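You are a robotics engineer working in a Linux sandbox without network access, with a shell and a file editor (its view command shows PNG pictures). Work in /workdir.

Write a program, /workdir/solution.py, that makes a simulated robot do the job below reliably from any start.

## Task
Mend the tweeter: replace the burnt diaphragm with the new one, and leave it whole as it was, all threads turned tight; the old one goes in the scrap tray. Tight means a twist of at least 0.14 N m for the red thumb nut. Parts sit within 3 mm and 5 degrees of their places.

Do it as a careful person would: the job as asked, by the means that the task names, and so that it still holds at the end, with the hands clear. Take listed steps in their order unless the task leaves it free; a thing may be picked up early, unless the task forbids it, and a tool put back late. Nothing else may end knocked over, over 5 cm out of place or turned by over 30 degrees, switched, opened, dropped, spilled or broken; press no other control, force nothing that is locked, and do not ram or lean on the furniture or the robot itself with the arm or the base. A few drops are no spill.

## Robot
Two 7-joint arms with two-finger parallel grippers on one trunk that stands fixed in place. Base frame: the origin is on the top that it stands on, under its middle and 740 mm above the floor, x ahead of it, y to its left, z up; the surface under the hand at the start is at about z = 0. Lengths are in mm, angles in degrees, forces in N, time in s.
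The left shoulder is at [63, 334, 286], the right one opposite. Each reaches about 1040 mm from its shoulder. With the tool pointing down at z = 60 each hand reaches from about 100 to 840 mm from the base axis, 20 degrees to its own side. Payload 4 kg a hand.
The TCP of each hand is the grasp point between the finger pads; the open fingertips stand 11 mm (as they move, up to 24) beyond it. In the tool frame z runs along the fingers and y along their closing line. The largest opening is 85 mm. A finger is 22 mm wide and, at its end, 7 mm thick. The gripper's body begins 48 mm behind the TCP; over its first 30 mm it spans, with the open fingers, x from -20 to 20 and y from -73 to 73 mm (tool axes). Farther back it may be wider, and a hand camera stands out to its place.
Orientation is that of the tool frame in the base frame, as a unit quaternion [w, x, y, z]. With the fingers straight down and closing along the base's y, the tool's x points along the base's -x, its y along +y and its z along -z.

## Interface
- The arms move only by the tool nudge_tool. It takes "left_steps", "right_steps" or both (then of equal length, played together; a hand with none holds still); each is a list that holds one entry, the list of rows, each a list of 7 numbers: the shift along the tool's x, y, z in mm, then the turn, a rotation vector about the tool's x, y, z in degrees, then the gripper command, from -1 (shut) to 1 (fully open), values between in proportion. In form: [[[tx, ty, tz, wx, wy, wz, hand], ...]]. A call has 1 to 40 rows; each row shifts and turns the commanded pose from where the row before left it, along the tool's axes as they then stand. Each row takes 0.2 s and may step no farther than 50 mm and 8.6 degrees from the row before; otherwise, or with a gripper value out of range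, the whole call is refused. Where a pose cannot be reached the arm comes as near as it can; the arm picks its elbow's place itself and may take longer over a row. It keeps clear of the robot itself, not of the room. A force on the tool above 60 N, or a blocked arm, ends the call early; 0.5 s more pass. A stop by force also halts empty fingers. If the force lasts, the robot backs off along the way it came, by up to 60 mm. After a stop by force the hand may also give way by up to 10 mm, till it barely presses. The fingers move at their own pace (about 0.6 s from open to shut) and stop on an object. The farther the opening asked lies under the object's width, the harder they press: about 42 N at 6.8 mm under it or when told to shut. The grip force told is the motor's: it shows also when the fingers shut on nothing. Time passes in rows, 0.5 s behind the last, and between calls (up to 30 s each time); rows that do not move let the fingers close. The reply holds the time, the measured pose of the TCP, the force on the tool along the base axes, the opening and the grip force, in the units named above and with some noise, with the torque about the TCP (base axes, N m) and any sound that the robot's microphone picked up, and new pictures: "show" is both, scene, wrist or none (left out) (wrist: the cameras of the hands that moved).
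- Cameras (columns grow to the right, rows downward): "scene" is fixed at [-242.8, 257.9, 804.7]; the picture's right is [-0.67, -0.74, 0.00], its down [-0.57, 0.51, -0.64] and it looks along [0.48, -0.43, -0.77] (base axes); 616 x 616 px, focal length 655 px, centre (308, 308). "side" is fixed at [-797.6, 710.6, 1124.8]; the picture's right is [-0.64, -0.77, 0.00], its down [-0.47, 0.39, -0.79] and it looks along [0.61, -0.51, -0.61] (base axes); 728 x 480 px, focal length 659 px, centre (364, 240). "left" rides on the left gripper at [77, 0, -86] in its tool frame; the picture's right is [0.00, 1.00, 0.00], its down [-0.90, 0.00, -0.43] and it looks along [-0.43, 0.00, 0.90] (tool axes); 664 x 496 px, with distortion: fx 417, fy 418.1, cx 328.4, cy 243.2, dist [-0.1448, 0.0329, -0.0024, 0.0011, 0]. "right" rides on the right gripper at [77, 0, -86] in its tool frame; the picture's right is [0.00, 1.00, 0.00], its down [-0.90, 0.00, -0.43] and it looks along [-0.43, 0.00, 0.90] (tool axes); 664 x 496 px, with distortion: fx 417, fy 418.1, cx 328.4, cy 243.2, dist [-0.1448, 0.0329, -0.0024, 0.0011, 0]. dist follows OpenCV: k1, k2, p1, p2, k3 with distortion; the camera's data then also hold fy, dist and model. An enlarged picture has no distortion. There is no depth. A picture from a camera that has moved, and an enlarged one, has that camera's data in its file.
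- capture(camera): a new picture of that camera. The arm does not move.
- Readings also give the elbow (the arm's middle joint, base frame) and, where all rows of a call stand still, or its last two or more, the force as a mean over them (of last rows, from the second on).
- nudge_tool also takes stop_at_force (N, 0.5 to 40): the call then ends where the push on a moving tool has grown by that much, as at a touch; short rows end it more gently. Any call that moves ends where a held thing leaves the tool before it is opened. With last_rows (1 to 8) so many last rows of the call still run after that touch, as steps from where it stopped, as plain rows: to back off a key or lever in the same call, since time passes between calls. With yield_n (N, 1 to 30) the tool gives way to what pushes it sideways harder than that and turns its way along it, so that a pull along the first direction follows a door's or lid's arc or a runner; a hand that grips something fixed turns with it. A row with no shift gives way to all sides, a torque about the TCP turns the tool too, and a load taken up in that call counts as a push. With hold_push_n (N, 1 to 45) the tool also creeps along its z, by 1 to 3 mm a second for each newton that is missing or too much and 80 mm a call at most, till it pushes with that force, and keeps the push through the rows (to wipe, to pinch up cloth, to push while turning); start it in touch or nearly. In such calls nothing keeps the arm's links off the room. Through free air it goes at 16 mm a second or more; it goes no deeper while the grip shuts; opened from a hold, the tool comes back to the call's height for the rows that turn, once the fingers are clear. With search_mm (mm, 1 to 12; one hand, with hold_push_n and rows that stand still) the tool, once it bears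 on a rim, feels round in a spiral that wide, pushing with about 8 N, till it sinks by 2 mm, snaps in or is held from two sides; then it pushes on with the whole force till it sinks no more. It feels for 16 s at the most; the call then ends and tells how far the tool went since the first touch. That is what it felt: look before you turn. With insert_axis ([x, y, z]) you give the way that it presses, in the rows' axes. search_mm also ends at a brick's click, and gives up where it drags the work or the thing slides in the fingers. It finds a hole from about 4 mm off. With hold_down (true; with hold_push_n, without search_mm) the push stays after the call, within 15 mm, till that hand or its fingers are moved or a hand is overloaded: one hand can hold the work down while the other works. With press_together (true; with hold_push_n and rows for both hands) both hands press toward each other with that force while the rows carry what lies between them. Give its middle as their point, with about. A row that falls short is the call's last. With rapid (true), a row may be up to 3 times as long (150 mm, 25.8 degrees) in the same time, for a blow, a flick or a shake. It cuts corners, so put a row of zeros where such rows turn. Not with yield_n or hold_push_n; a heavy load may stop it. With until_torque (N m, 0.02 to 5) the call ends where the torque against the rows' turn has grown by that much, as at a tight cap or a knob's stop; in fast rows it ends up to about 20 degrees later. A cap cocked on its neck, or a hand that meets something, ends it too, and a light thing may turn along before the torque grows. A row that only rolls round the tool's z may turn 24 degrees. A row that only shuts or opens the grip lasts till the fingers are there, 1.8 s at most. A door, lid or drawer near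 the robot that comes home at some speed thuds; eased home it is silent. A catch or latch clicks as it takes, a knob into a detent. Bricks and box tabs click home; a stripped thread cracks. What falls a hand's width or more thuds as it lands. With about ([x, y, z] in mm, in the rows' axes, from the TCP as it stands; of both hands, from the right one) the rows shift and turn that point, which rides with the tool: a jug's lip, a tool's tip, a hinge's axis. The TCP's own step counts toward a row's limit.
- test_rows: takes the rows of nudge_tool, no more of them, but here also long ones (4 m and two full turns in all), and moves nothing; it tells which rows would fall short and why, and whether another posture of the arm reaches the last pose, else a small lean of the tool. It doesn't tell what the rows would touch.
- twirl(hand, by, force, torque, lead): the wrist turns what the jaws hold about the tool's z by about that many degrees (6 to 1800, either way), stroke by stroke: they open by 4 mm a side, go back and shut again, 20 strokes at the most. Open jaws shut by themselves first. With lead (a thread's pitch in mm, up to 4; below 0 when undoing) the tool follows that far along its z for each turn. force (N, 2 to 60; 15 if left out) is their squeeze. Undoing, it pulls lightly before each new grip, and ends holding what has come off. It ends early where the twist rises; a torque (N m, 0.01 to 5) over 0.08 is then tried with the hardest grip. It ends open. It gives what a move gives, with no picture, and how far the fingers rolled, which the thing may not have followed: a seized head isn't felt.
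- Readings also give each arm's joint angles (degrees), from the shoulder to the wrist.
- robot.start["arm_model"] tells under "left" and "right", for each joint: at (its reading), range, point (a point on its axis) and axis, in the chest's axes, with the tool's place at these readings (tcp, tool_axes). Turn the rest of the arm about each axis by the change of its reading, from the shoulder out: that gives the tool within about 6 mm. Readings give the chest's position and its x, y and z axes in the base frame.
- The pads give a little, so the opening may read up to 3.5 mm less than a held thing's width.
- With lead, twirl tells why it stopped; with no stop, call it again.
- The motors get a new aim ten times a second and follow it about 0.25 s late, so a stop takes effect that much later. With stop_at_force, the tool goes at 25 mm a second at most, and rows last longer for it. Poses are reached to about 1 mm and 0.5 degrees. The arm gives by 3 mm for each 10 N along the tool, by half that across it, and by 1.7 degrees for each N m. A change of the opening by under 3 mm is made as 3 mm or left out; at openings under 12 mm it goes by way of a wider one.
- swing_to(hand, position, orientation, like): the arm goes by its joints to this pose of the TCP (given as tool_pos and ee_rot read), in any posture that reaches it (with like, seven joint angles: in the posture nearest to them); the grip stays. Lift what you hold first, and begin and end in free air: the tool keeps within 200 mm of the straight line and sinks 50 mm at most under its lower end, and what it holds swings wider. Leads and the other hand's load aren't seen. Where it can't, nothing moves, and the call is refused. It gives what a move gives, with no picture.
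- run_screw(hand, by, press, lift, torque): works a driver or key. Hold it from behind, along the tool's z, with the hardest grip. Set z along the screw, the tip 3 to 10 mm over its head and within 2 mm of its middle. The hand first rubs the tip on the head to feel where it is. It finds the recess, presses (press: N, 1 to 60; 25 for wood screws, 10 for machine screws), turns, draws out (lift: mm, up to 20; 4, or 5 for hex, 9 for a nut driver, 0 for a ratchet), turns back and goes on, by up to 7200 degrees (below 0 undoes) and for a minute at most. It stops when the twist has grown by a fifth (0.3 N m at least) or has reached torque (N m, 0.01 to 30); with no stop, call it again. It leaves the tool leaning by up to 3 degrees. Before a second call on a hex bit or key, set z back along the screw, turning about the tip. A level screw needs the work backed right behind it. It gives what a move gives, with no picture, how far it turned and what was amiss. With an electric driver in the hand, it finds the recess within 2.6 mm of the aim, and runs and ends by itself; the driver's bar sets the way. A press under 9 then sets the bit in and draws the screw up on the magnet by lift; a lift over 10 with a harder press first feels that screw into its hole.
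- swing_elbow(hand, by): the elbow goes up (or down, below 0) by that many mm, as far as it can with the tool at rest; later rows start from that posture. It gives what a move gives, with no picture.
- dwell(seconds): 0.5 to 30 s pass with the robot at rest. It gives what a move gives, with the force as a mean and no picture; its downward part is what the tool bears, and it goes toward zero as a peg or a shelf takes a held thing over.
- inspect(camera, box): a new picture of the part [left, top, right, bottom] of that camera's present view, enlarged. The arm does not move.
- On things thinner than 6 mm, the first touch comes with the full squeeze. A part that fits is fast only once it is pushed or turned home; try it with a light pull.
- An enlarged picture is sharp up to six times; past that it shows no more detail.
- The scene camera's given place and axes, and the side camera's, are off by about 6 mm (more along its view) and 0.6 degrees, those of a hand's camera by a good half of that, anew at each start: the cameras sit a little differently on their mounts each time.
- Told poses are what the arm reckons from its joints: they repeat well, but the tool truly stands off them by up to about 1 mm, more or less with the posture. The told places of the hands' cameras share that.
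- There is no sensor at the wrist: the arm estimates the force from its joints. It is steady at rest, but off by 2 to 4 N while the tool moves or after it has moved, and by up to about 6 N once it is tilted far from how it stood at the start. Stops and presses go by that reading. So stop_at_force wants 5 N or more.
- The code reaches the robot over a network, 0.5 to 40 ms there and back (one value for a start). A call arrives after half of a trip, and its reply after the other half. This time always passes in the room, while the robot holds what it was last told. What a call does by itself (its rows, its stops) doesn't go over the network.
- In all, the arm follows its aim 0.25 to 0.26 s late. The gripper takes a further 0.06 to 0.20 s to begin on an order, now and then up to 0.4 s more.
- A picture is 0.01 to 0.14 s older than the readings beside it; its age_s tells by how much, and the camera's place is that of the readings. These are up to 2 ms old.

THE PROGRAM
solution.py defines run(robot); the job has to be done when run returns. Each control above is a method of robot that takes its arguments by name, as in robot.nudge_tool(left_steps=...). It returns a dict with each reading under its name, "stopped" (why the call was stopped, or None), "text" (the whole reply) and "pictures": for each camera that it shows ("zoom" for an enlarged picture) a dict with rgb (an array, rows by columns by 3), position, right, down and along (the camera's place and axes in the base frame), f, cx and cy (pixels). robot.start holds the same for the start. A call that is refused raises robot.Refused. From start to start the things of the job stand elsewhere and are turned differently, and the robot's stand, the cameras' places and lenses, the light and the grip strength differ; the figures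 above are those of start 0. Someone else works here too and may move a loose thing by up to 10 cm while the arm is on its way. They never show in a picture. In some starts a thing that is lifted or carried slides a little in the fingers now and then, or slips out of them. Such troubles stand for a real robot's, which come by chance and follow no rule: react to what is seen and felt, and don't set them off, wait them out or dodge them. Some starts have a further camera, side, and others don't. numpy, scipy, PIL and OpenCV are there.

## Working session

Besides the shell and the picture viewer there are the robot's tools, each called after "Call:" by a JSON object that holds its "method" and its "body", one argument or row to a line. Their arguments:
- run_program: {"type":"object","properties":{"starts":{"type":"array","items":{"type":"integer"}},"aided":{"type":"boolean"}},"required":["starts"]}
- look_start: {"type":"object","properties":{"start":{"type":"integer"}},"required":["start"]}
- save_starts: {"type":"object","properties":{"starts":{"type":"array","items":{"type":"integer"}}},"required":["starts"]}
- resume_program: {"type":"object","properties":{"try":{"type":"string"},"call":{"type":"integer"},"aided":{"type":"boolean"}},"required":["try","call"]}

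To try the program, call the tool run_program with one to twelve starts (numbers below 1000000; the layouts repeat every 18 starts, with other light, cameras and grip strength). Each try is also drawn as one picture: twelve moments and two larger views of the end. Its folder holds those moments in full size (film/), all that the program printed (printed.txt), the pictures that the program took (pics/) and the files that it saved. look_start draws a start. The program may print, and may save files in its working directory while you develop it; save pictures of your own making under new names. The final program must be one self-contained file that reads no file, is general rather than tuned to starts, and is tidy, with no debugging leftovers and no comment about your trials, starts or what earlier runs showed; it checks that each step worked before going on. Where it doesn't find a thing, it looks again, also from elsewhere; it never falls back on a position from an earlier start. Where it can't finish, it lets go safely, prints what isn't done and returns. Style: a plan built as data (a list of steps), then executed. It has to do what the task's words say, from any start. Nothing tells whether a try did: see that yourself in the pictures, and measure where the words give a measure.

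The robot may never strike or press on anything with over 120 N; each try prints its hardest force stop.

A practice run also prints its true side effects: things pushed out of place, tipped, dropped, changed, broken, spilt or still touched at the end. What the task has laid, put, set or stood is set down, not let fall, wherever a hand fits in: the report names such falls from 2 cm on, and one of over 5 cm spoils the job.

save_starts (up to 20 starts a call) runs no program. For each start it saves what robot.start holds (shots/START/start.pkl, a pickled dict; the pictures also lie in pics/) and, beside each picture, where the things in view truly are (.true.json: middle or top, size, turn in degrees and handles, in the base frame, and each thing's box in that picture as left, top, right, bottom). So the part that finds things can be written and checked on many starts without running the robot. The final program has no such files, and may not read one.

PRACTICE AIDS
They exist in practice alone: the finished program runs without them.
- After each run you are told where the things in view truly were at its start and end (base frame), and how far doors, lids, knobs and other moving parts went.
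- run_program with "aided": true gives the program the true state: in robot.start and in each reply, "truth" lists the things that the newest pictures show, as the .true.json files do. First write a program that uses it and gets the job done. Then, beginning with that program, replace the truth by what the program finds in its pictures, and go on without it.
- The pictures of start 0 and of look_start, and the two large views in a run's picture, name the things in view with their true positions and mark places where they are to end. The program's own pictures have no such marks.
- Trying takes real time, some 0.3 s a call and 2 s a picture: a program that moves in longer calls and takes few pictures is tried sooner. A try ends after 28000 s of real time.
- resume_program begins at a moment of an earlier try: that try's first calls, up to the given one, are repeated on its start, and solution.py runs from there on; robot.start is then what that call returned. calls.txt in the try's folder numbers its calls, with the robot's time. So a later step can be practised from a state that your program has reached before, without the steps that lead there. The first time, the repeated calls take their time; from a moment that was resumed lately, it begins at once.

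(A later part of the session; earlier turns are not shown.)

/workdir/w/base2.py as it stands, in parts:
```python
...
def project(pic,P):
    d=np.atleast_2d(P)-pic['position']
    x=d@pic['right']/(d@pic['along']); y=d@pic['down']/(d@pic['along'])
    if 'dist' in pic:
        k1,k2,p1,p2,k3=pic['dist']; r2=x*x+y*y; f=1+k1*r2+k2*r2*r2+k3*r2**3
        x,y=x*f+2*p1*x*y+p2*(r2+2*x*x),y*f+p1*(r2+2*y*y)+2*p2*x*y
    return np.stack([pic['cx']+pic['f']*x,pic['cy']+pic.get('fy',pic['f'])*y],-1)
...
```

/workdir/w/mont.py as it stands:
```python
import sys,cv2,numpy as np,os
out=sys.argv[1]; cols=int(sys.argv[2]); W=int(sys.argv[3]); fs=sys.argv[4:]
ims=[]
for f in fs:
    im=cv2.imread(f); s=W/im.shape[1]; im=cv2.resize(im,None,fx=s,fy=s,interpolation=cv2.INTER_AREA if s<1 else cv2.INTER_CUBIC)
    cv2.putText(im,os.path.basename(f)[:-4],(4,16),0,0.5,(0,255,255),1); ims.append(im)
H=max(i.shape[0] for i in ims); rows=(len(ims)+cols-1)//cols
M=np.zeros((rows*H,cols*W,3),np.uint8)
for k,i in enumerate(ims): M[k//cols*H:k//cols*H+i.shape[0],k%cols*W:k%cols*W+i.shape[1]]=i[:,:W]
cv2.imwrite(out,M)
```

View /workdir/w/m0.png

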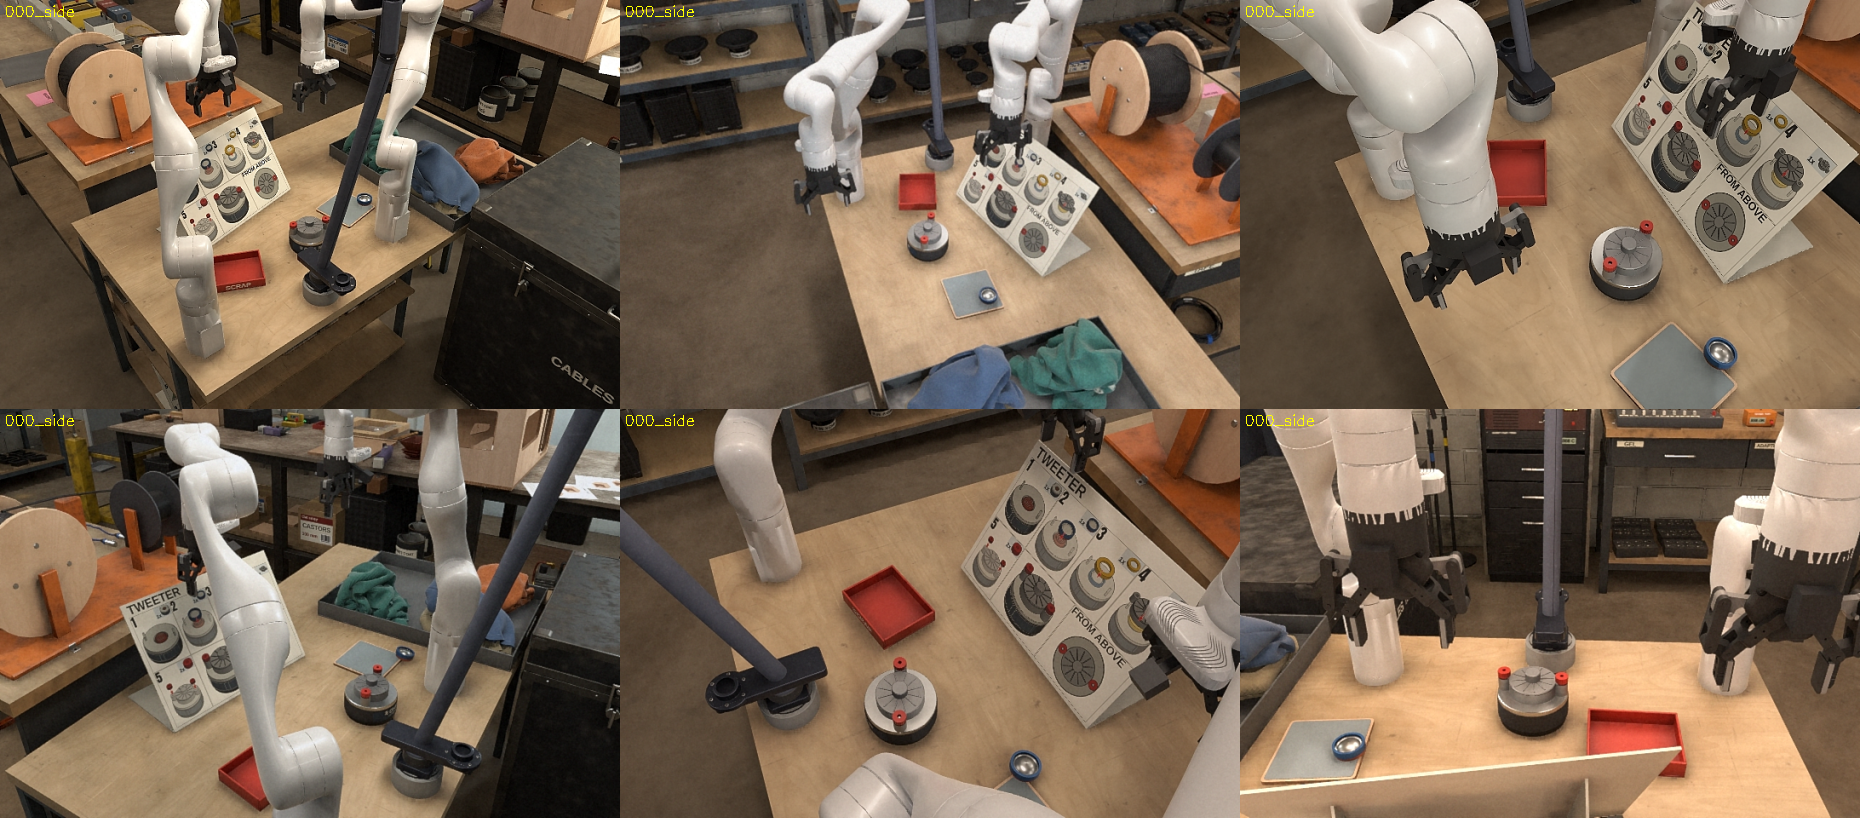

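```bash
mkdir -p /workdir/src && cd /workdir && cat > src/a_geom.py <<'E'
"""Mend the tweeter: swap its burnt diaphragm for the new one and screw it together again.

Lengths are in mm, angles in degrees. A pose is a 4 x 4 matrix in the base frame; a part's own frame has
its origin in the middle of its underside and z along its axis.
"""
import math
from collections import Counter, namedtuple
from dataclasses import dataclass

import cv2
import numpy as np
from scipy.optimize import least_squares
from scipy.spatial.transform import Rotation


class Trouble(Exception):
    """A step did not work out."""


# ---------------------------------------------------------------- geometry

UP = np.array([0.0, 0.0, 1.0])


def turn(vector):
    return Rotation.from_rotvec(np.asarray(vector, float), degrees=True).as_matrix()


def pose(position=(0, 0, 0), axes=np.eye(3)):
    matrix = np.eye(4)
    matrix[:3, :3], matrix[:3, 3] = axes, position
    return matrix


def upright(x, y, z=0.0, yaw=0.0):
    return pose((x, y, z), turn(UP * yaw))


def shifted(matrix, by):
    return pose(matrix[:3, 3] + by, matrix[:3, :3])


def inverse(matrix):
    return pose(-matrix[:3, :3].T @ matrix[:3, 3], matrix[:3, :3].T)


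def apply(matrix, points):
    return np.asarray(points, float) @ matrix[:3, :3].T + matrix[:3, 3]


def unit(vector):
    return vector / (np.linalg.norm(vector, axis=-1, keepdims=True) + 1e-12)


def wrap(angle, period=360.0):
    return (angle + period / 2) % period - period / 2


def bearing(vector):
    return math.degrees(math.atan2(vector[1], vector[0]))


def heading(angle):
    return np.array([math.cos(math.radians(angle)), math.sin(math.radians(angle)), 0.0])


def apart(a, b):
    """The horizontal distance between two poses."""
    return float(np.linalg.norm(a[:2, 3] - b[:2, 3]))


def tilt_vector(axis):
    """The shortest turn that takes the vertical to the given axis."""
    hinge = np.cross(UP, axis)
    angle = math.degrees(math.atan2(np.linalg.norm(hinge), axis[2]))
    return angle * (unit(hinge) if np.linalg.norm(hinge) > 1e-9 else heading(0))


def tilt(matrix):
    return float(np.linalg.norm(tilt_vector(matrix[:3, 2])))


def yaw_of(matrix):
    return bearing(turn(-tilt_vector(matrix[:3, 2])) @ matrix[:3, 0])


def levelled(matrix, z):
    return upright(*matrix[:2, 3], z, yaw_of(matrix))
E
cat > src/b_shapes.py <<'E'


# ---------------------------------------------------------------- the parts

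STUD_RADIUS = 48.7
STUD_TIP = 86.0
PLATE = 56.0


class Shape:
    """A solid made of columns; each is its x offset and its layers (bottom, top, inner radius, outer radius)."""

    def __init__(self, colour, *columns):
        self.colour = colour
        self.layers = np.array([(x, *layer) for x, layers in columns for layer in layers], float)
        self.height = self.layers[:, 2].max()
        self.radius = (abs(self.layers[:, 0]) + self.layers[:, 4]).max()
        self.round = not self.layers[:, 0].any()
        corners = Counter((x, z, r) for x, z0, z1, r0, r1 in self.layers for z in (z0, z1) for r in (r0, r1) if r)
        points, tangents = [], []
        for x, z, r in (corner for corner, count in corners.items() if count % 2):
            angles = np.linspace(0, 2 * np.pi, int(np.clip(4 * r, 24, 100)), endpoint=False)
            points.append(np.c_[x + r * np.cos(angles), r * np.sin(angles), np.full_like(angles, z)])
            tangents.append(np.c_[-np.sin(angles), np.cos(angles), np.zeros_like(angles)])
        self.rims, self.rim_tangents = np.vstack(points), np.vstack(tangents)

    def hides(self, points, eye):
        """Which of the points lie behind this solid as seen from the eye; all in its own frame."""
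        rays = eye - points
        rays[abs(rays[:, 2]) < 1e-6, 2] = 1e-6
        hidden = np.zeros(len(points), bool)
        for x, z0, z1, inner, outer in self.layers:
            ends = np.sort((np.array([[z0 + 0.05], [z1 - 0.05]]) - points[:, 2]) / rays[:, 2], axis=0).clip(0, 1)
            start, way = points[:, :2] - (x, 0), rays[:, :2]
            nearest = np.clip(-(start * way).sum(1) / ((way * way).sum(1) + 1e-9), *ends)
            radii = [np.linalg.norm(start + way * at[:, None], axis=1) for at in (nearest, *ends)]
            hidden |= (ends[1] > ends[0]) & (radii[0] < outer - 0.05) & (np.maximum(*radii[1:]) > inner + 0.05)
        return hidden

    def outline(self, eye):
        """Points on the edges that show from the eye, and the edges' directions there."""
        points, tangents = [self.rims], [self.rim_tangents]
        for x, z0, z1, _, outer in self.layers:
            sight = eye[:2] - (x, 0)
            if np.linalg.norm(sight) > outer:
                spread = math.degrees(math.acos(outer / np.linalg.norm(sight)))
                heights = np.arange(z0 + 0.75, z1, 1.5)[:, None] * UP
                for side in (-spread, spread):
                    points.append((x, 0, 0) + outer * heading(bearing(sight) + side) + heights)
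                    tangents.append(np.tile(UP, (len(heights), 1)))
        points, tangents = np.vstack(points), np.vstack(tangents)
        shown = ~self.hides(points, eye)
        return points[shown], tangents[shown]


EAR = [(0, 22, 3.75, 11)]
STUD = [(PLATE, STUD_TIP - 2, 0, 3), (STUD_TIP - 2, STUD_TIP, 0, 2)]
NUT = Shape("red", (0, [(0, 3, 3.2, 7), (3, 13, 3.2, 10.7)]))
RING = Shape("yellow", (0, [(0, 7, 25.5, 29), (7, 11, 18.5, 29)]))
DIAPHRAGM_LAYERS = [(0, 7, 21, 22), (7, 19, 20, 25)]
NEW_DIAPHRAGM = Shape("blue", (0, DIAPHRAGM_LAYERS))
OLD_DIAPHRAGM = Shape("dark", (0, DIAPHRAGM_LAYERS))
COVER = Shape("grey", (0, [(0, 22, 0, 40), (22, 38, 0, 13)]), (STUD_RADIUS, EAR), (-STUD_RADIUS, EAR))
MAGNET = Shape("any", (0, [(0, 49, 0, 61), (49, PLATE, 23.5, 61)]), (STUD_RADIUS, STUD), (-STUD_RADIUS, STUD))
E
cat > src/c_view.py <<'E'


# ---------------------------------------------------------------- pictures

class View:
    """A picture with its camera; fix corrects the camera's told place and axes, gains its colours."""

    def __init__(self, picture, fix=np.zeros(6), gains=np.ones(3)):
        self.picture = picture
        told = Rotation.from_matrix(np.array([picture[k] for k in ("right", "down", "along")], float).T).as_matrix()
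        self.eye = np.asarray(picture["position"], float) + told @ fix[:3]
        self.axes = told @ turn(fix[3:])
        self.rgb = np.asarray(picture["rgb"], np.float32) / 255 * gains.astype(np.float32)
        self.size = np.array(self.rgb.shape[1::-1])
        self.cache = {}

    def project(self, points):
        picture = self.picture
        local = (np.asarray(points, float) - self.eye) @ self.axes
        depth = np.maximum(local[..., 2], 1e-3)
        x, y = np.clip(local[..., 0] / depth, -1.5, 1.5), np.clip(local[..., 1] / depth, -1.5, 1.5)
        if picture.get("dist") is not None:
            k1, k2, p1, p2, k3 = picture["dist"]
            r2 = x * x + y * y
            radial = 1 + r2 * (k1 + r2 * (k2 + r2 * k3))
            x, y = (x * radial + 2 * p1 * x * y + p2 * (r2 + 2 * x * x),
                    y * radial + 2 * p2 * x * y + p1 * (r2 + 2 * y * y))
        fy = picture.get("fy") or picture["f"]
        return np.stack([picture["cx"] + picture["f"] * x, picture["cy"] + fy * y], -1) - 0.5

    def inside(self, pixels, margin=0):
        return ((pixels >= margin) & (pixels <= self.size - 1 - margin)).all(-1)

    def scale(self, point):
        """Pixels for each mm at that point."""
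        return self.picture["f"] / max((point - self.eye) @ self.axes[:, 2], 1.0)

    def mask(self, colour):
        if colour not in self.cache:
            hue, saturation, value = cv2.split(cv2.cvtColor(cv2.GaussianBlur(self.rgb, (0, 0), 0.7), cv2.COLOR_RGB2HSV))
            middle, spread, palest, fullest, darkest, brightest = COLOURS[colour]
            self.cache[colour] = ((abs(wrap(hue - middle)) <= spread) & (saturation >= palest) & (saturation <= fullest)
                                  & (value >= darkest) & (value <= brightest)).astype(np.float32)
        return self.cache[colour]

    def gradients(self):
        """The picture's slopes along its columns and rows, in Lab colours."""
        if "gradients" not in self.cache:
            lab = cv2.GaussianBlur(cv2.cvtColor(self.rgb.clip(0, 1), cv2.COLOR_RGB2Lab), (0, 0), 1.0)
            self.cache["gradients"] = [cv2.Scharr(lab, -1, *order, scale=1 / 32) for order in ((1, 0), (0, 1))]
        return self.cache["gradients"]

    def edge_strength(self, pixels, normals, colour):
        """How strong an edge runs through each pixel, across its normal and next to the given colour."""
        if ("near", colour) not in self.cache:
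            self.cache["near", colour] = cv2.GaussianBlur(cv2.dilate(self.mask(colour), np.ones((7, 7))), (0, 0), 1.0)
        by_column, by_row = (sample(slope, pixels) for slope in self.gradients())
        across = np.linalg.norm(by_column * normals[..., :1] + by_row * normals[..., 1:], axis=-1)
        along = np.linalg.norm(by_row * normals[..., :1] - by_column * normals[..., 1:], axis=-1)
        return np.maximum(across - along, 0) * sample(self.cache["near", colour], pixels)


# Hue and its spread, least and most saturation, least and most brightness, with the table's colour made WOOD.
WOOD = np.array([0.74, 0.61, 0.46])
COLOURS = {
    "any": (0, 180, 0, 1, 0, 99),
    "table": (32, 9, 0.2, 0.56, 0.42, 99),
    "red": (2, 13, 0.5, 1, 0.14, 99),
    "yellow": (48, 9, 0.62, 1, 0.25, 99),
    "blue": (215, 18, 0.42, 1, 0.12, 99),
    "slate": (200, 40, 0.06, 0.42, 0.3, 99),
    "grey": (0, 180, 0, 0.17, 0.25, 0.9),
    "dark": (0, 180, 0, 0.6, 0, 0.36),
}


def sample(image, pixels):
    pixels = np.asarray(pixels, np.float32)
    return cv2.remap(image, pixels[..., 0], pixels[..., 1], cv2.INTER_LINEAR, borderValue=0)


# ---------------------------------------------------------------- fitting a shape to its edges

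EDGE = 1.2


def shown_edges(shape, place, view, others):
    """The shape's edge points that the view shows past the other (shape, pose) pairs, with their normals."""
    points, tangents = shape.outline(apply(inverse(place), view.eye))
    world = apply(place, points)
    pixels = view.project(world)
    shown = view.inside(pixels, 3)
    for other, other_place in others:
        back = inverse(other_place)
        shown &= ~other.hides(apply(back, world), apply(back, view.eye))
    along = unit(view.project(apply(place, points + 0.1 * tangents)) - pixels)
    return points[shown], np.c_[-along[:, 1], along[:, 0]][shown]


def sweep(shape, place, view, shifts, yaws=(0,), others=()):
    """The pose, among the given shifts and turns about the part's axis, whose edges match the picture best."""
    best, best_score = place, -1.0
    for yaw in yaws:
        trial = place @ upright(0, 0, 0, yaw)
        points, normals = shown_edges(shape, trial, view, others)
        if len(points) < 10:
            continue
        pixels = view.project(apply(trial, points)[None] + shifts[:, None])
        strength = view.edge_strength(pixels, normals[None], shape.colour)
        scores = (strength / (strength + 2 * EDGE)).mean(1)
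        if scores.max() > best_score:
            best, best_score = shifted(trial, shifts[scores.argmax()]), scores.max()
    return best


def grid(reach, step, u=(1, 0, 0), v=(0, 1, 0)):
    a, b = (k.reshape(-1, 1) for k in np.meshgrid(*[np.arange(-reach, reach + step / 2, step)] * 2))
    return (a * u + b * v)[np.hypot(a, b)[:, 0] <= reach + step / 2]


def refine(shape, place, views, slack, frame=np.eye(3), others=(), reaches=(1.6, 1.0, 0.6, 0.4)):
    """Pull the shape onto the nearest edges. slack tells how far it may shift along and turn about the frame's axes.

    Returns the pose and the share of its edges that were found where it puts them.
    """
    slack = np.maximum(slack, 1e-3)
    middle = apply(place, UP * shape.height / 2)

    def moved(change):
        spin = turn(frame @ change[3:])
        return pose(middle + frame @ change[:3] + spin @ (place[:3, 3] - middle), spin @ place[:3, :3])

    change, found = np.zeros(6), []
    for reach in reaches:
        rows, misses, weights, found = [], [], [], []
        for view in views:
            points, normals = shown_edges(shape, moved(change), view, others)
            if len(points) < 10:
                continue
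            scale = view.scale(middle)
            pixels = view.project(apply(moved(change), points))
            offsets = np.linspace(-1, 1, 25) * max(1.5 * reach * scale, 2.0)
            strength = view.edge_strength(pixels[:, None] + offsets[:, None] * normals[:, None], normals[:, None],
                                          shape.colour)
            before, here, after = strength[:, :-2], strength[:, 1:-1], strength[:, 2:]
            peaks = np.where((here >= before) & (here > after), here / (here + 2 * EDGE), 0)
            index = np.arange(len(points)), (peaks * np.exp(-(offsets[1:-1] / offsets[-1]) ** 2)).argmax(1)
            bend = np.minimum(before[index] - 2 * here[index] + after[index], -1e-6)
            offset = offsets[1:-1][index[1]] + (offsets[1] - offsets[0]) * (before[index] - after[index]) / (2 * bend)
            clear = (peaks[index] > 0) & (here[index] > EDGE / 2)
            rows.append(np.array([((view.project(apply(moved(change + step), points)) - pixels) * normals).sum(1)
                                  for step in 0.1 * np.eye(6)]).T / (0.1 * scale))
            misses.append(np.where(clear, offset / scale, 0))
            weights.append(clear * peaks[index])
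            found.append(clear & (abs(offset) < max(0.45 * scale, 1.0)))
        if not rows:
            return place, 0.0
        rows, misses, weights = np.vstack(rows), np.concatenate(misses), np.concatenate(weights)
        step = np.zeros(6)
        for _ in range(6):
            robust = weights / (1 + ((misses - rows @ step) / (0.5 * reach)) ** 2) ** 2
            step = np.linalg.solve(rows.T @ (rows * robust[:, None]) + np.diag(slack ** -2.0),
                                   rows.T @ (robust * misses) - change / slack ** 2)
        change = change + step
    return moved(change), float(np.concatenate(found).mean())
E
cat > w/dv.py <<'E'
import sys,json,glob,os,pickle
import numpy as np,cv2
np.set_printoptions(precision=2,suppress=True,linewidth=200)
src=''.join(open(f).read() for f in sorted(glob.glob('/workdir/src/[a-y]_*.py')))
open('/workdir/w/main.py','w').write(src)
sys.path.insert(0,'/workdir/w')
from main import *
def pic(f):
    if not f.endswith('.png'): f+='.png'
    d=json.load(open(f[:-4]+'.json')); d['rgb']=cv2.imread(f)[...,::-1].copy(); return d
def draw(view,items,s=2,im=None):
    if im is None: im=cv2.resize(np.ascontiguousarray(view.picture['rgb'][...,::-1]),None,fx=s,fy=s,interpolation=cv2.INTER_CUBIC)
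    for shape,place,*o in items:
        p,n=shown_edges(shape,place,view,o[0] if o else ())
        for u in view.project(apply(place,p)):
            cv2.circle(im,tuple(int(round(x)) for x in ((u+0.5)*s-0.5)*16),16,(0,255,0),-1,cv2.LINE_AA,4)
    return im
def crop(im,view,P,r,s=2,out=600):
    u=(view.project(P)+.5)*s; h=r*view.scale(P)*s
    M=np.array([[out/2/h,0,out/2-u[0]*out/2/h],[0,out/2/h,out/2-u[1]*out/2/h]])
    return cv2.warpAffine(im,M,(out,out),flags=cv2.INTER_CUBIC)
def mont(ims,cols,f):
    H=max(i.shape[0] for i in ims);W=max(i.shape[1] for i in ims)
    M=np.zeros(((len(ims)+cols-1)//cols*H,cols*W,3),np.uint8)
    for k,i in enumerate(ims): M[k//cols*H:k//cols*H+i.shape[0],k%cols*W:k%cols*W+i.shape[1]]=i
    cv2.imwrite(f,M)
E
cat > w/t1.py <<'E'
from dv import *
import time
R='/workdir/runs/'
yaw=-30
cases=[('007_start1/pics/171_zoom',RING,upright(371,-168,61)),
('007_start1/pics/225_zoom',NEW_DIAPHRAGM,None),
('008_start1/pics/275_zoom',NUT,upright(421,-297,0)),
('006_start1/pics/151_right',COVER,upright(371,-168,56,yaw)),
('007_start1/pics/219_zoom',MAGNET,upright(371,-168,0,yaw)),
('007_start1/pics/191_zoom',OLD_DIAPHRAGM,upright(371,-168,49,yaw)),
]
T=json.load(open('/workdir/shots/1/pics/000_scene.true.json'))['things']
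d=[t for t in T if 'new' in t['name']][0]['centre']
ims=[]
for f,sh,p in cases:
    v=View(pic(R+f))
    if p is None: p=upright(d[0],d[1],8)
    t=time.time()
    p=sweep(sh,p,v,grid(10,0.6),(0,) if sh.round else (-3,-1.5,0,1.5,3))
    p,q=refine(sh,p,[v],np.array([5,5,5,0,0,0 if sh.round else 5.]))
    print(f,p[:3,3],round(yaw_of(p),2),round(q,2),round(time.time()-t,2))
    ims.append(crop(draw(v,[(sh,p)],3),v,apply(p,UP*sh.height*.7),sh.radius*1.25,3,620))
mont(ims,3,'/workdir/w/m0.png')
E
cd w && python3 t1.py
```

```text
007_start1/pics/171_zoom [ 372.91 -168.17   63.53] -0.0 0.47 0.17
007_start1/pics/225_zoom [607.01 -69.75   3.08] 0.0 0.47 0.06
008_start1/pics/275_zoom [ 420.41 -298.22    0.92] -0.0 0.79 0.02
006_start1/pics/151_right [ 372.36 -167.09   62.01] -30.07 0.58 0.28
007_start1/pics/219_zoom [ 372.86 -169.74   -0.69] -28.42 0.4 0.28
007_start1/pics/191_zoom [ 373.21 -167.78   49.08] -30.0 0.4 0.05
```

View /workdir/w/m0.png

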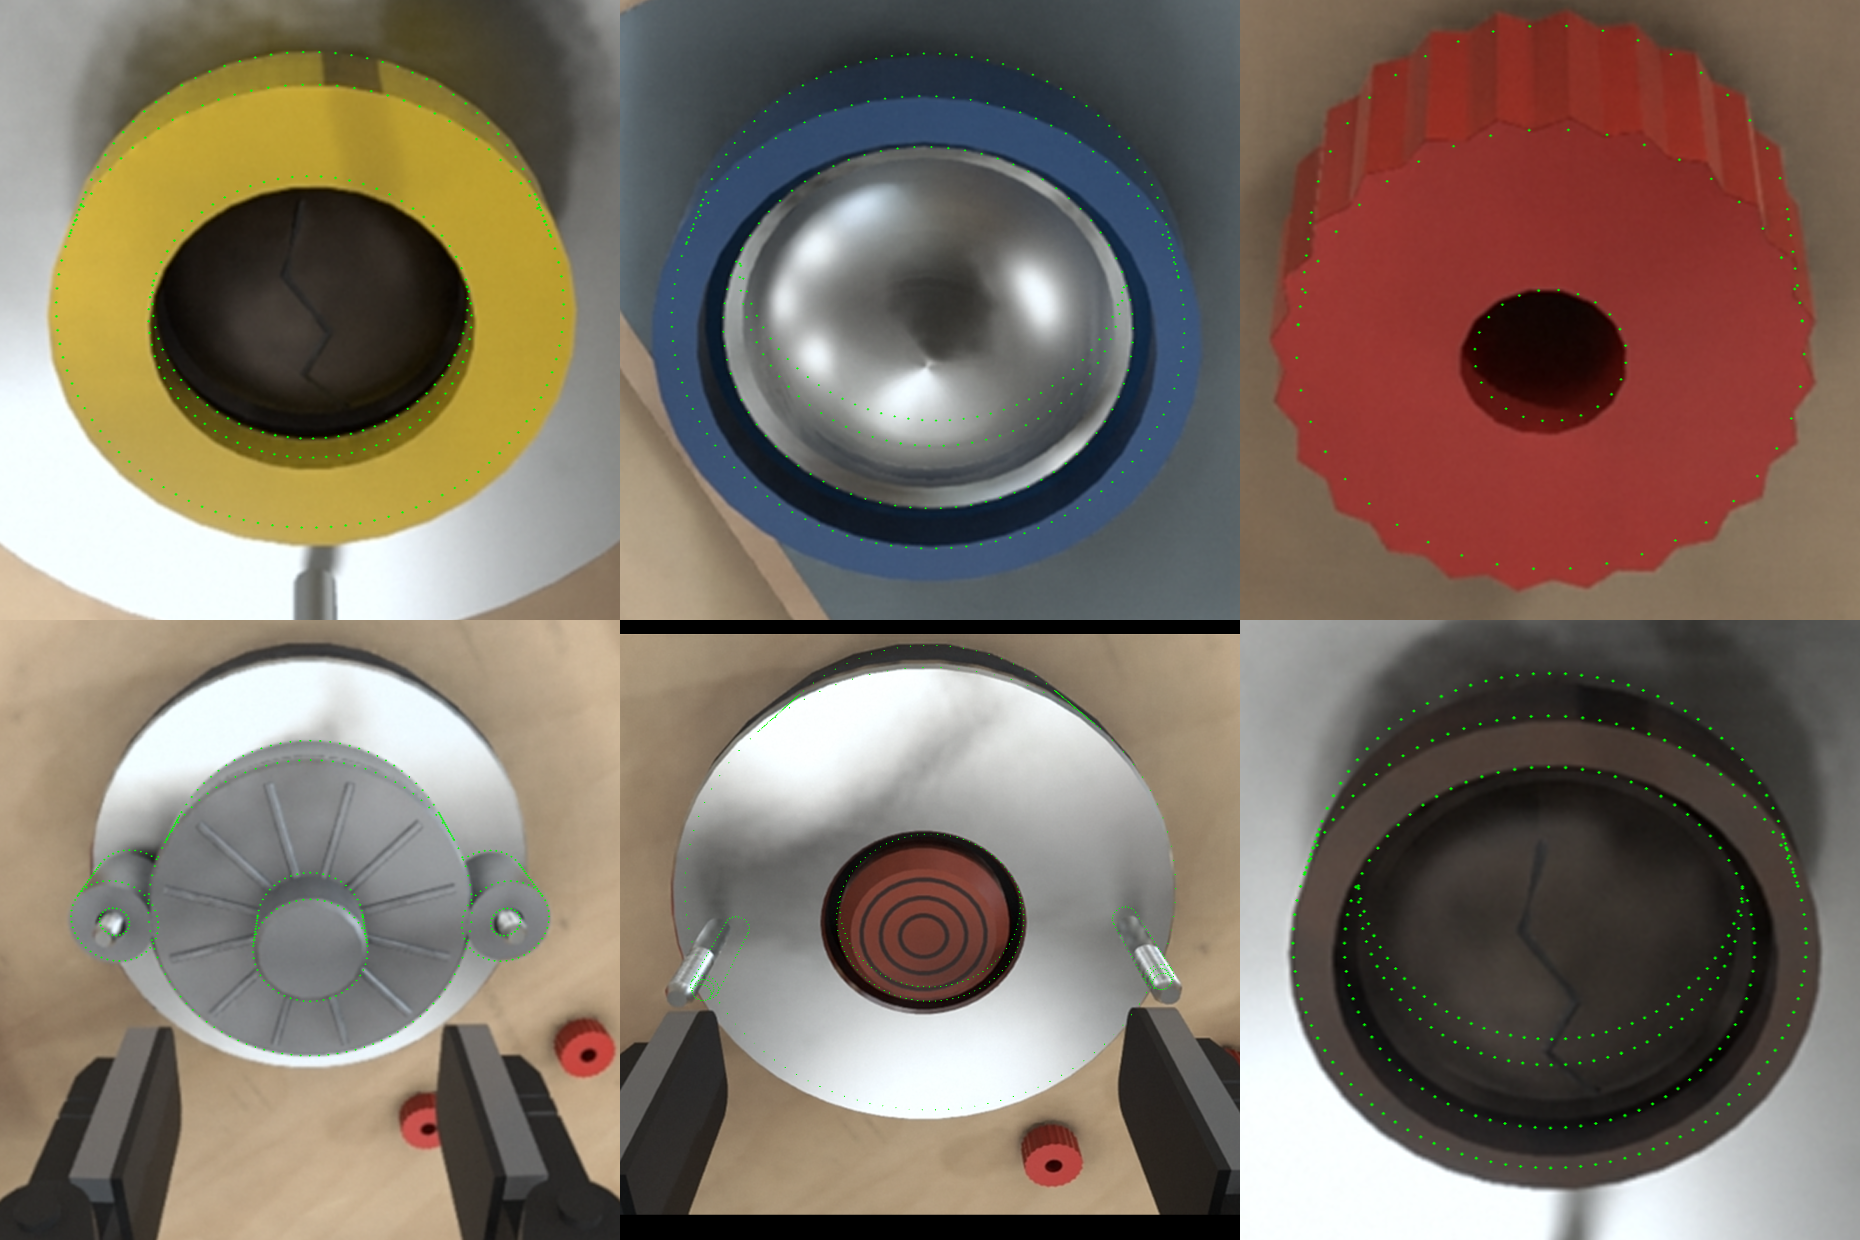

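```bash
cd /workdir/w && cat > t1.py <<'E'
from dv import *
import time
R='/workdir/runs/'
yaw=-30
cases=[('007_start1/pics/171_zoom',RING,upright(371,-168,61)),
('007_start1/pics/225_zoom',NEW_DIAPHRAGM,None),
('008_start1/pics/275_zoom',NUT,upright(421,-297,0)),
('006_start1/pics/151_right',COVER,upright(371,-168,56,yaw)),
('007_start1/pics/219_zoom',MAGNET,upright(371,-168,0,yaw)),
('007_start1/pics/191_zoom',OLD_DIAPHRAGM,upright(371,-168,49,yaw)),
]
T=json.load(open('/workdir/shots/1/pics/000_scene.true.json'))['things']
d=[t for t in T if 'new' in t['name']][0]['centre']
ims=[]
for f,sh,p in cases:
    v=View(pic(R+f))
    if p is None: p=upright(d[0],d[1],8)
    p0=p
    t=time.time()
    ray=unit(v.eye-apply(p,UP*sh.height))
    S=np.vstack([grid(5,0.6)+k*ray for k in range(-12,13,2)])
    p=sweep(sh,p,v,S,(0,) if sh.round else (-3,-1.5,0,1.5,3))
    p,q=refine(sh,p,[v],np.array([5,5,5,1,1,0 if sh.round else 5.]))
    print(f,p[:3,3],round(yaw_of(p),2),round(q,2),round(time.time()-t,2),(p0-p)[:3,3]@v.axes,tilt_vector(p[:3,2]))
    ims.append(crop(draw(v,[(sh,p)],3),v,apply(p,UP*sh.height*.7),sh.radius*1.25,3,620))
mont(ims,3,'/workdir/w/m0.png')
E
python3 t1.py
```

```text
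007_start1/pics/171_zoom [ 374.05 -169.24   68.13] -0.0 0.58 0.24 [ 0.44 -0.09  7.84] [-0.11  0.07  0.  ]
007_start1/pics/225_zoom [609.94 -71.74  13.36] -0.0 0.53 0.14 [5.28 0.09 5.98] [ 0.14  0.12 -0.  ]
008_start1/pics/275_zoom [ 423.87 -296.51    7.96] -0.0 0.95 0.05 [-0.59 -0.87  8.41] [ 0.01  0.01 -0.  ]
006_start1/pics/151_right [ 372.29 -166.93   62.36] -29.97 0.59 0.87 [-0.62 -1.35  6.4 ] [-0.07  0.23  0.  ]
007_start1/pics/219_zoom [ 372.18 -167.14    4.82] -31.24 0.44 0.91 [-0.59 -0.86  4.93] [-0.3   0.47  0.  ]
007_start1/pics/191_zoom [ 374.11 -168.94   54.5 ] -30.0 0.58 0.11 [0.74 0.49 6.32] [ 0.18  0.06 -0.  ]
```

View /workdir/w/m0.png

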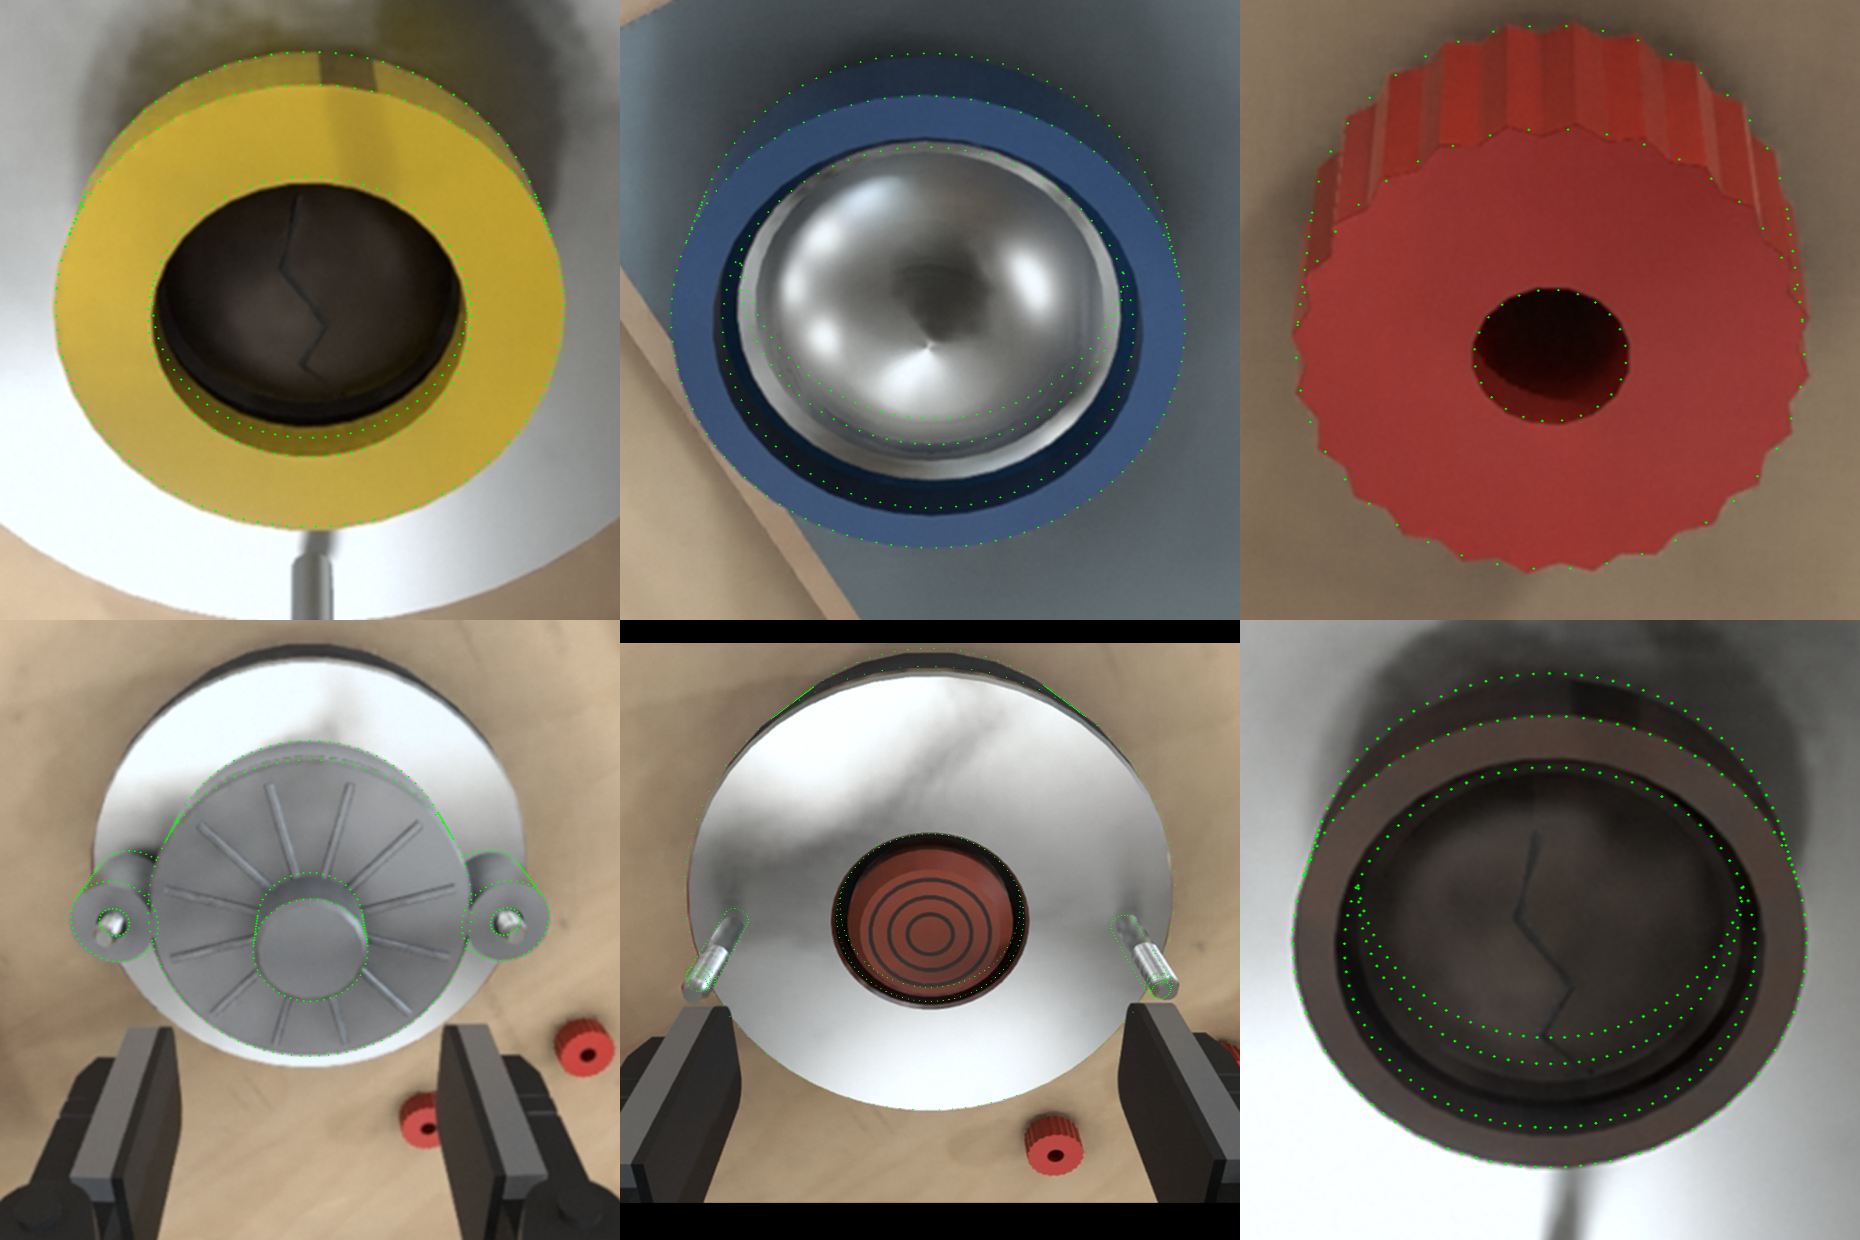

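```bash
cd /workdir/w && cat > t2.py <<'E'
from dv import *
R='/workdir/runs/'
FIX=np.array([0,-.6,7,0,0,0.])
def scan(views_poses,x0,rs,zs,arc=None):
    S=np.zeros((len(zs),len(rs)))
    for v,p in views_poses:
        a=np.linspace(0,2*np.pi,120,endpoint=False)
        for i,z in enumerate(zs):
            P=np.stack([x0+rs[:,None]*np.cos(a),rs[:,None]*np.sin(a),np.full((len(rs),len(a)),z)],-1)
            T=np.c_[-np.sin(a),np.cos(a),0*a]
            u=v.project(apply(p,P)); t=unit(v.project(apply(p,P+.1*T))-u)
            s=v.edge_strength(u,np.stack([-t[...,1],t[...,0]],-1),'any')
            S[i]+=(s/(s+2.4)).mean(1)/len(views_poses)
    from scipy.ndimage import maximum_filter
    pk=np.argwhere((S==maximum_filter(S,(9,7))))
    pk=sorted(pk,key=lambda k:-S[tuple(k)])[:9]
    print('  ',[(round(float(rs[j]),1),round(float(zs[i]),1),round(float(S[i,j]),2)) for i,j in pk])
def fit(f,sh,p,reach=5):
    v=View(pic(R+f),FIX)
    ray=unit(v.eye-apply(p,UP*sh.height))
    S=np.vstack([grid(reach,0.6)+k*ray for k in range(-3,4,1)])
    p=sweep(sh,p,v,S,(0,) if sh.round else (-3,-1.5,0,1.5,3))
    p,q=refine(sh,p,[v],np.array([5,5,5,.3,.3,0 if sh.round else 5.]))
    print(f,p[:3,3],round(yaw_of(p),2),round(q,2)); return v,p
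L=[fit('007_start1/pics/171_zoom',RING,upright(371,-168,61)),fit('007_start1/pics/186_right',RING,upright(520,-215,0)),fit('006_start1/pics/163_right',RING,upright(371,-168,61))]
scan(L,0,np.arange(15,32,.1),np.arange(-2,14,.2))
L=[fit('007_start1/pics/225_zoom',NEW_DIAPHRAGM,upright(609,-71,8)),fit('007_start1/pics/228_right',NEW_DIAPHRAGM,upright(609,-71,8))]
scan(L,0,np.arange(15,28,.1),np.arange(0,22,.2))
L=[fit('007_start1/pics/191_zoom',OLD_DIAPHRAGM,upright(371,-168,49))]
scan(L,0,np.arange(15,28,.1),np.arange(0,22,.2))
L=[fit('007_start1/pics/'+f,MAGNET,upright(371,-168,0,-30)) for f in('219_zoom','212_zoom','216_zoom')]
scan(L,0,np.arange(15,28,.1),np.arange(45,66,.2))
scan(L,0,np.arange(55,64,.1),np.arange(40,60,.2))
scan(L,0,np.arange(55,64,.1),np.arange(-3,10,.2))
L=[fit('006_start1/pics/151_right',COVER,upright(371,-168,56,-30)),fit('006_start1/pics/152_right',COVER,upright(371,-168,56,-30)),fit('006_start1/pics/161_right',COVER,upright(511.5,-317.3,0,-30))]
scan(L,0,np.arange(35,43,.1),np.arange(-3,28,.2))
scan(L,0,np.arange(10,16,.1),np.arange(20,42,.2))
for x in (48.4,48.7,49,-48.4,-48.7,-49): scan(L[2:],x,np.arange(2,13,.1),np.arange(15,26,.2))
E
python3 t2.py; cd ..; python3 w/mont.py w/m2.png 3 616 runs/006_start1/pics/{071,140,155,164}_zoom.png runs/008_start1/pics/{243,343}_zoom.png
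```

```text
007_start1/pics/171_zoom [ 371.94 -168.01   61.56] 0.0 0.59
007_start1/pics/186_right [ 520.96 -214.89    0.78] -0.0 0.62
006_start1/pics/163_right [ 370.93 -169.1    61.31] -0.0 0.63
   [(17.9, 11.4, 0.83), (29.1, 11.2, 0.79), (16.9, 7.6, 0.77), (15.5, 4.2, 0.4), (28.5, -2.0, 0.35), (25.3, -2.0, 0.26), (22.3, 12.4, 0.01), (23.0, 13.8, 0.01), (23.9, 12.2, 0.01)]
007_start1/pics/225_zoom [607.84 -70.57   6.87] 0.0 0.53
007_start1/pics/228_right [605.32 -74.25   7.83] -0.0 0.44
   [(19.1, 14.8, 0.75), (20.9, 18.6, 0.62), (25.1, 18.4, 0.54), (17.5, 13.6, 0.48), (18.5, 12.2, 0.47), (17.5, 10.8, 0.46), (21.9, 10.8, 0.4), (24.7, 6.6, 0.38), (23.7, 14.6, 0.38)]
007_start1/pics/191_zoom [ 372.02 -167.76   48.  ] 0.0 0.56
   [(25.0, 19.0, 0.75), (20.9, 19.2, 0.69), (19.4, 14.6, 0.45), (20.2, 16.2, 0.43), (26.9, 15.6, 0.41), (25.7, 11.8, 0.39), (25.0, 8.4, 0.37), (23.8, 14.6, 0.34), (22.2, 10.4, 0.32)]
007_start1/pics/219_zoom [ 371.13 -169.11   -1.58] -31.93 0.38
007_start1/pics/212_zoom [ 372.   -168.04   -1.58] -29.74 0.61
007_start1/pics/216_zoom [ 372.24 -167.95   -0.05] -29.78 0.6
   [(24.5, 57.6, 0.83), (20.6, 57.4, 0.71), (15.1, 61.8, 0.66), (23.3, 54.4, 0.53), (16.2, 65.2, 0.52), (22.2, 60.0, 0.5), (21.6, 60.6, 0.5), (15.5, 65.8, 0.49), (22.1, 62.0, 0.47)]
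   [(60.2, 56.6, 0.54), (59.1, 57.8, 0.53), (63.1, 53.6, 0.29), (60.0, 49.8, 0.24), (61.5, 40.0, 0.17), (61.2, 46.0, 0.16), (61.3, 43.2, 0.16), (62.6, 44.8, 0.11), (63.4, 59.6, 0.09)]
   [(60.1, 3.2, 0.2), (60.4, 6.2, 0.2), (59.8, -1.2, 0.19), (60.5, 9.8, 0.17), (56.2, 9.2, 0.17), (56.1, 4.4, 0.17), (55.6, -1.2, 0.16), (55.4, -3.0, 0.15), (62.4, 9.8, 0.09)]
006_start1/pics/151_right [ 371.12 -169.12   55.78] -29.97 0.58
006_start1/pics/152_right [ 371.47 -168.68   56.02] -30.43 0.59
006_start1/pics/161_right [ 511.04 -319.77   -0.9 ] -30.28 0.58
   [(40.1, 22.0, 0.48), (39.3, 23.2, 0.43), (42.7, 18.0, 0.32), (40.6, 4.2, 0.25), (40.8, 5.4, 0.25), (41.2, 7.4, 0.24), (42.9, 24.0, 0.18), (39.1, 6.0, 0.14), (37.6, 4.2, 0.13)]
   [(12.7, 36.4, 0.41), (13.0, 37.6, 0.4), (11.5, 38.6, 0.38), (13.0, 24.4, 0.19), (14.6, 29.4, 0.15), (15.6, 31.6, 0.14), (15.8, 26.6, 0.14), (13.7, 20.0, 0.12), (14.5, 22.2, 0.11)]
   [(3.5, 21.8, 0.79), (10.5, 22.2, 0.49), (7.4, 15.0, 0.28)]
   [(3.5, 21.4, 0.82), (10.5, 21.8, 0.52), (7.5, 15.0, 0.25), (7.0, 21.2, 0.02)]
   [(3.5, 21.2, 0.83), (10.5, 21.4, 0.53), (7.6, 15.0, 0.23)]
   [(3.4, 25.6, 0.74), (10.6, 25.2, 0.46), (6.9, 16.8, 0.39), (2.0, 15.0, 0.11)]
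   [(3.4, 25.2, 0.79), (10.5, 25.4, 0.51), (7.0, 16.2, 0.4), (2.0, 15.0, 0.1)]
   [(3.4, 24.8, 0.82), (10.4, 25.2, 0.54), (7.1, 15.4, 0.41), (2.0, 15.0, 0.1)]
```

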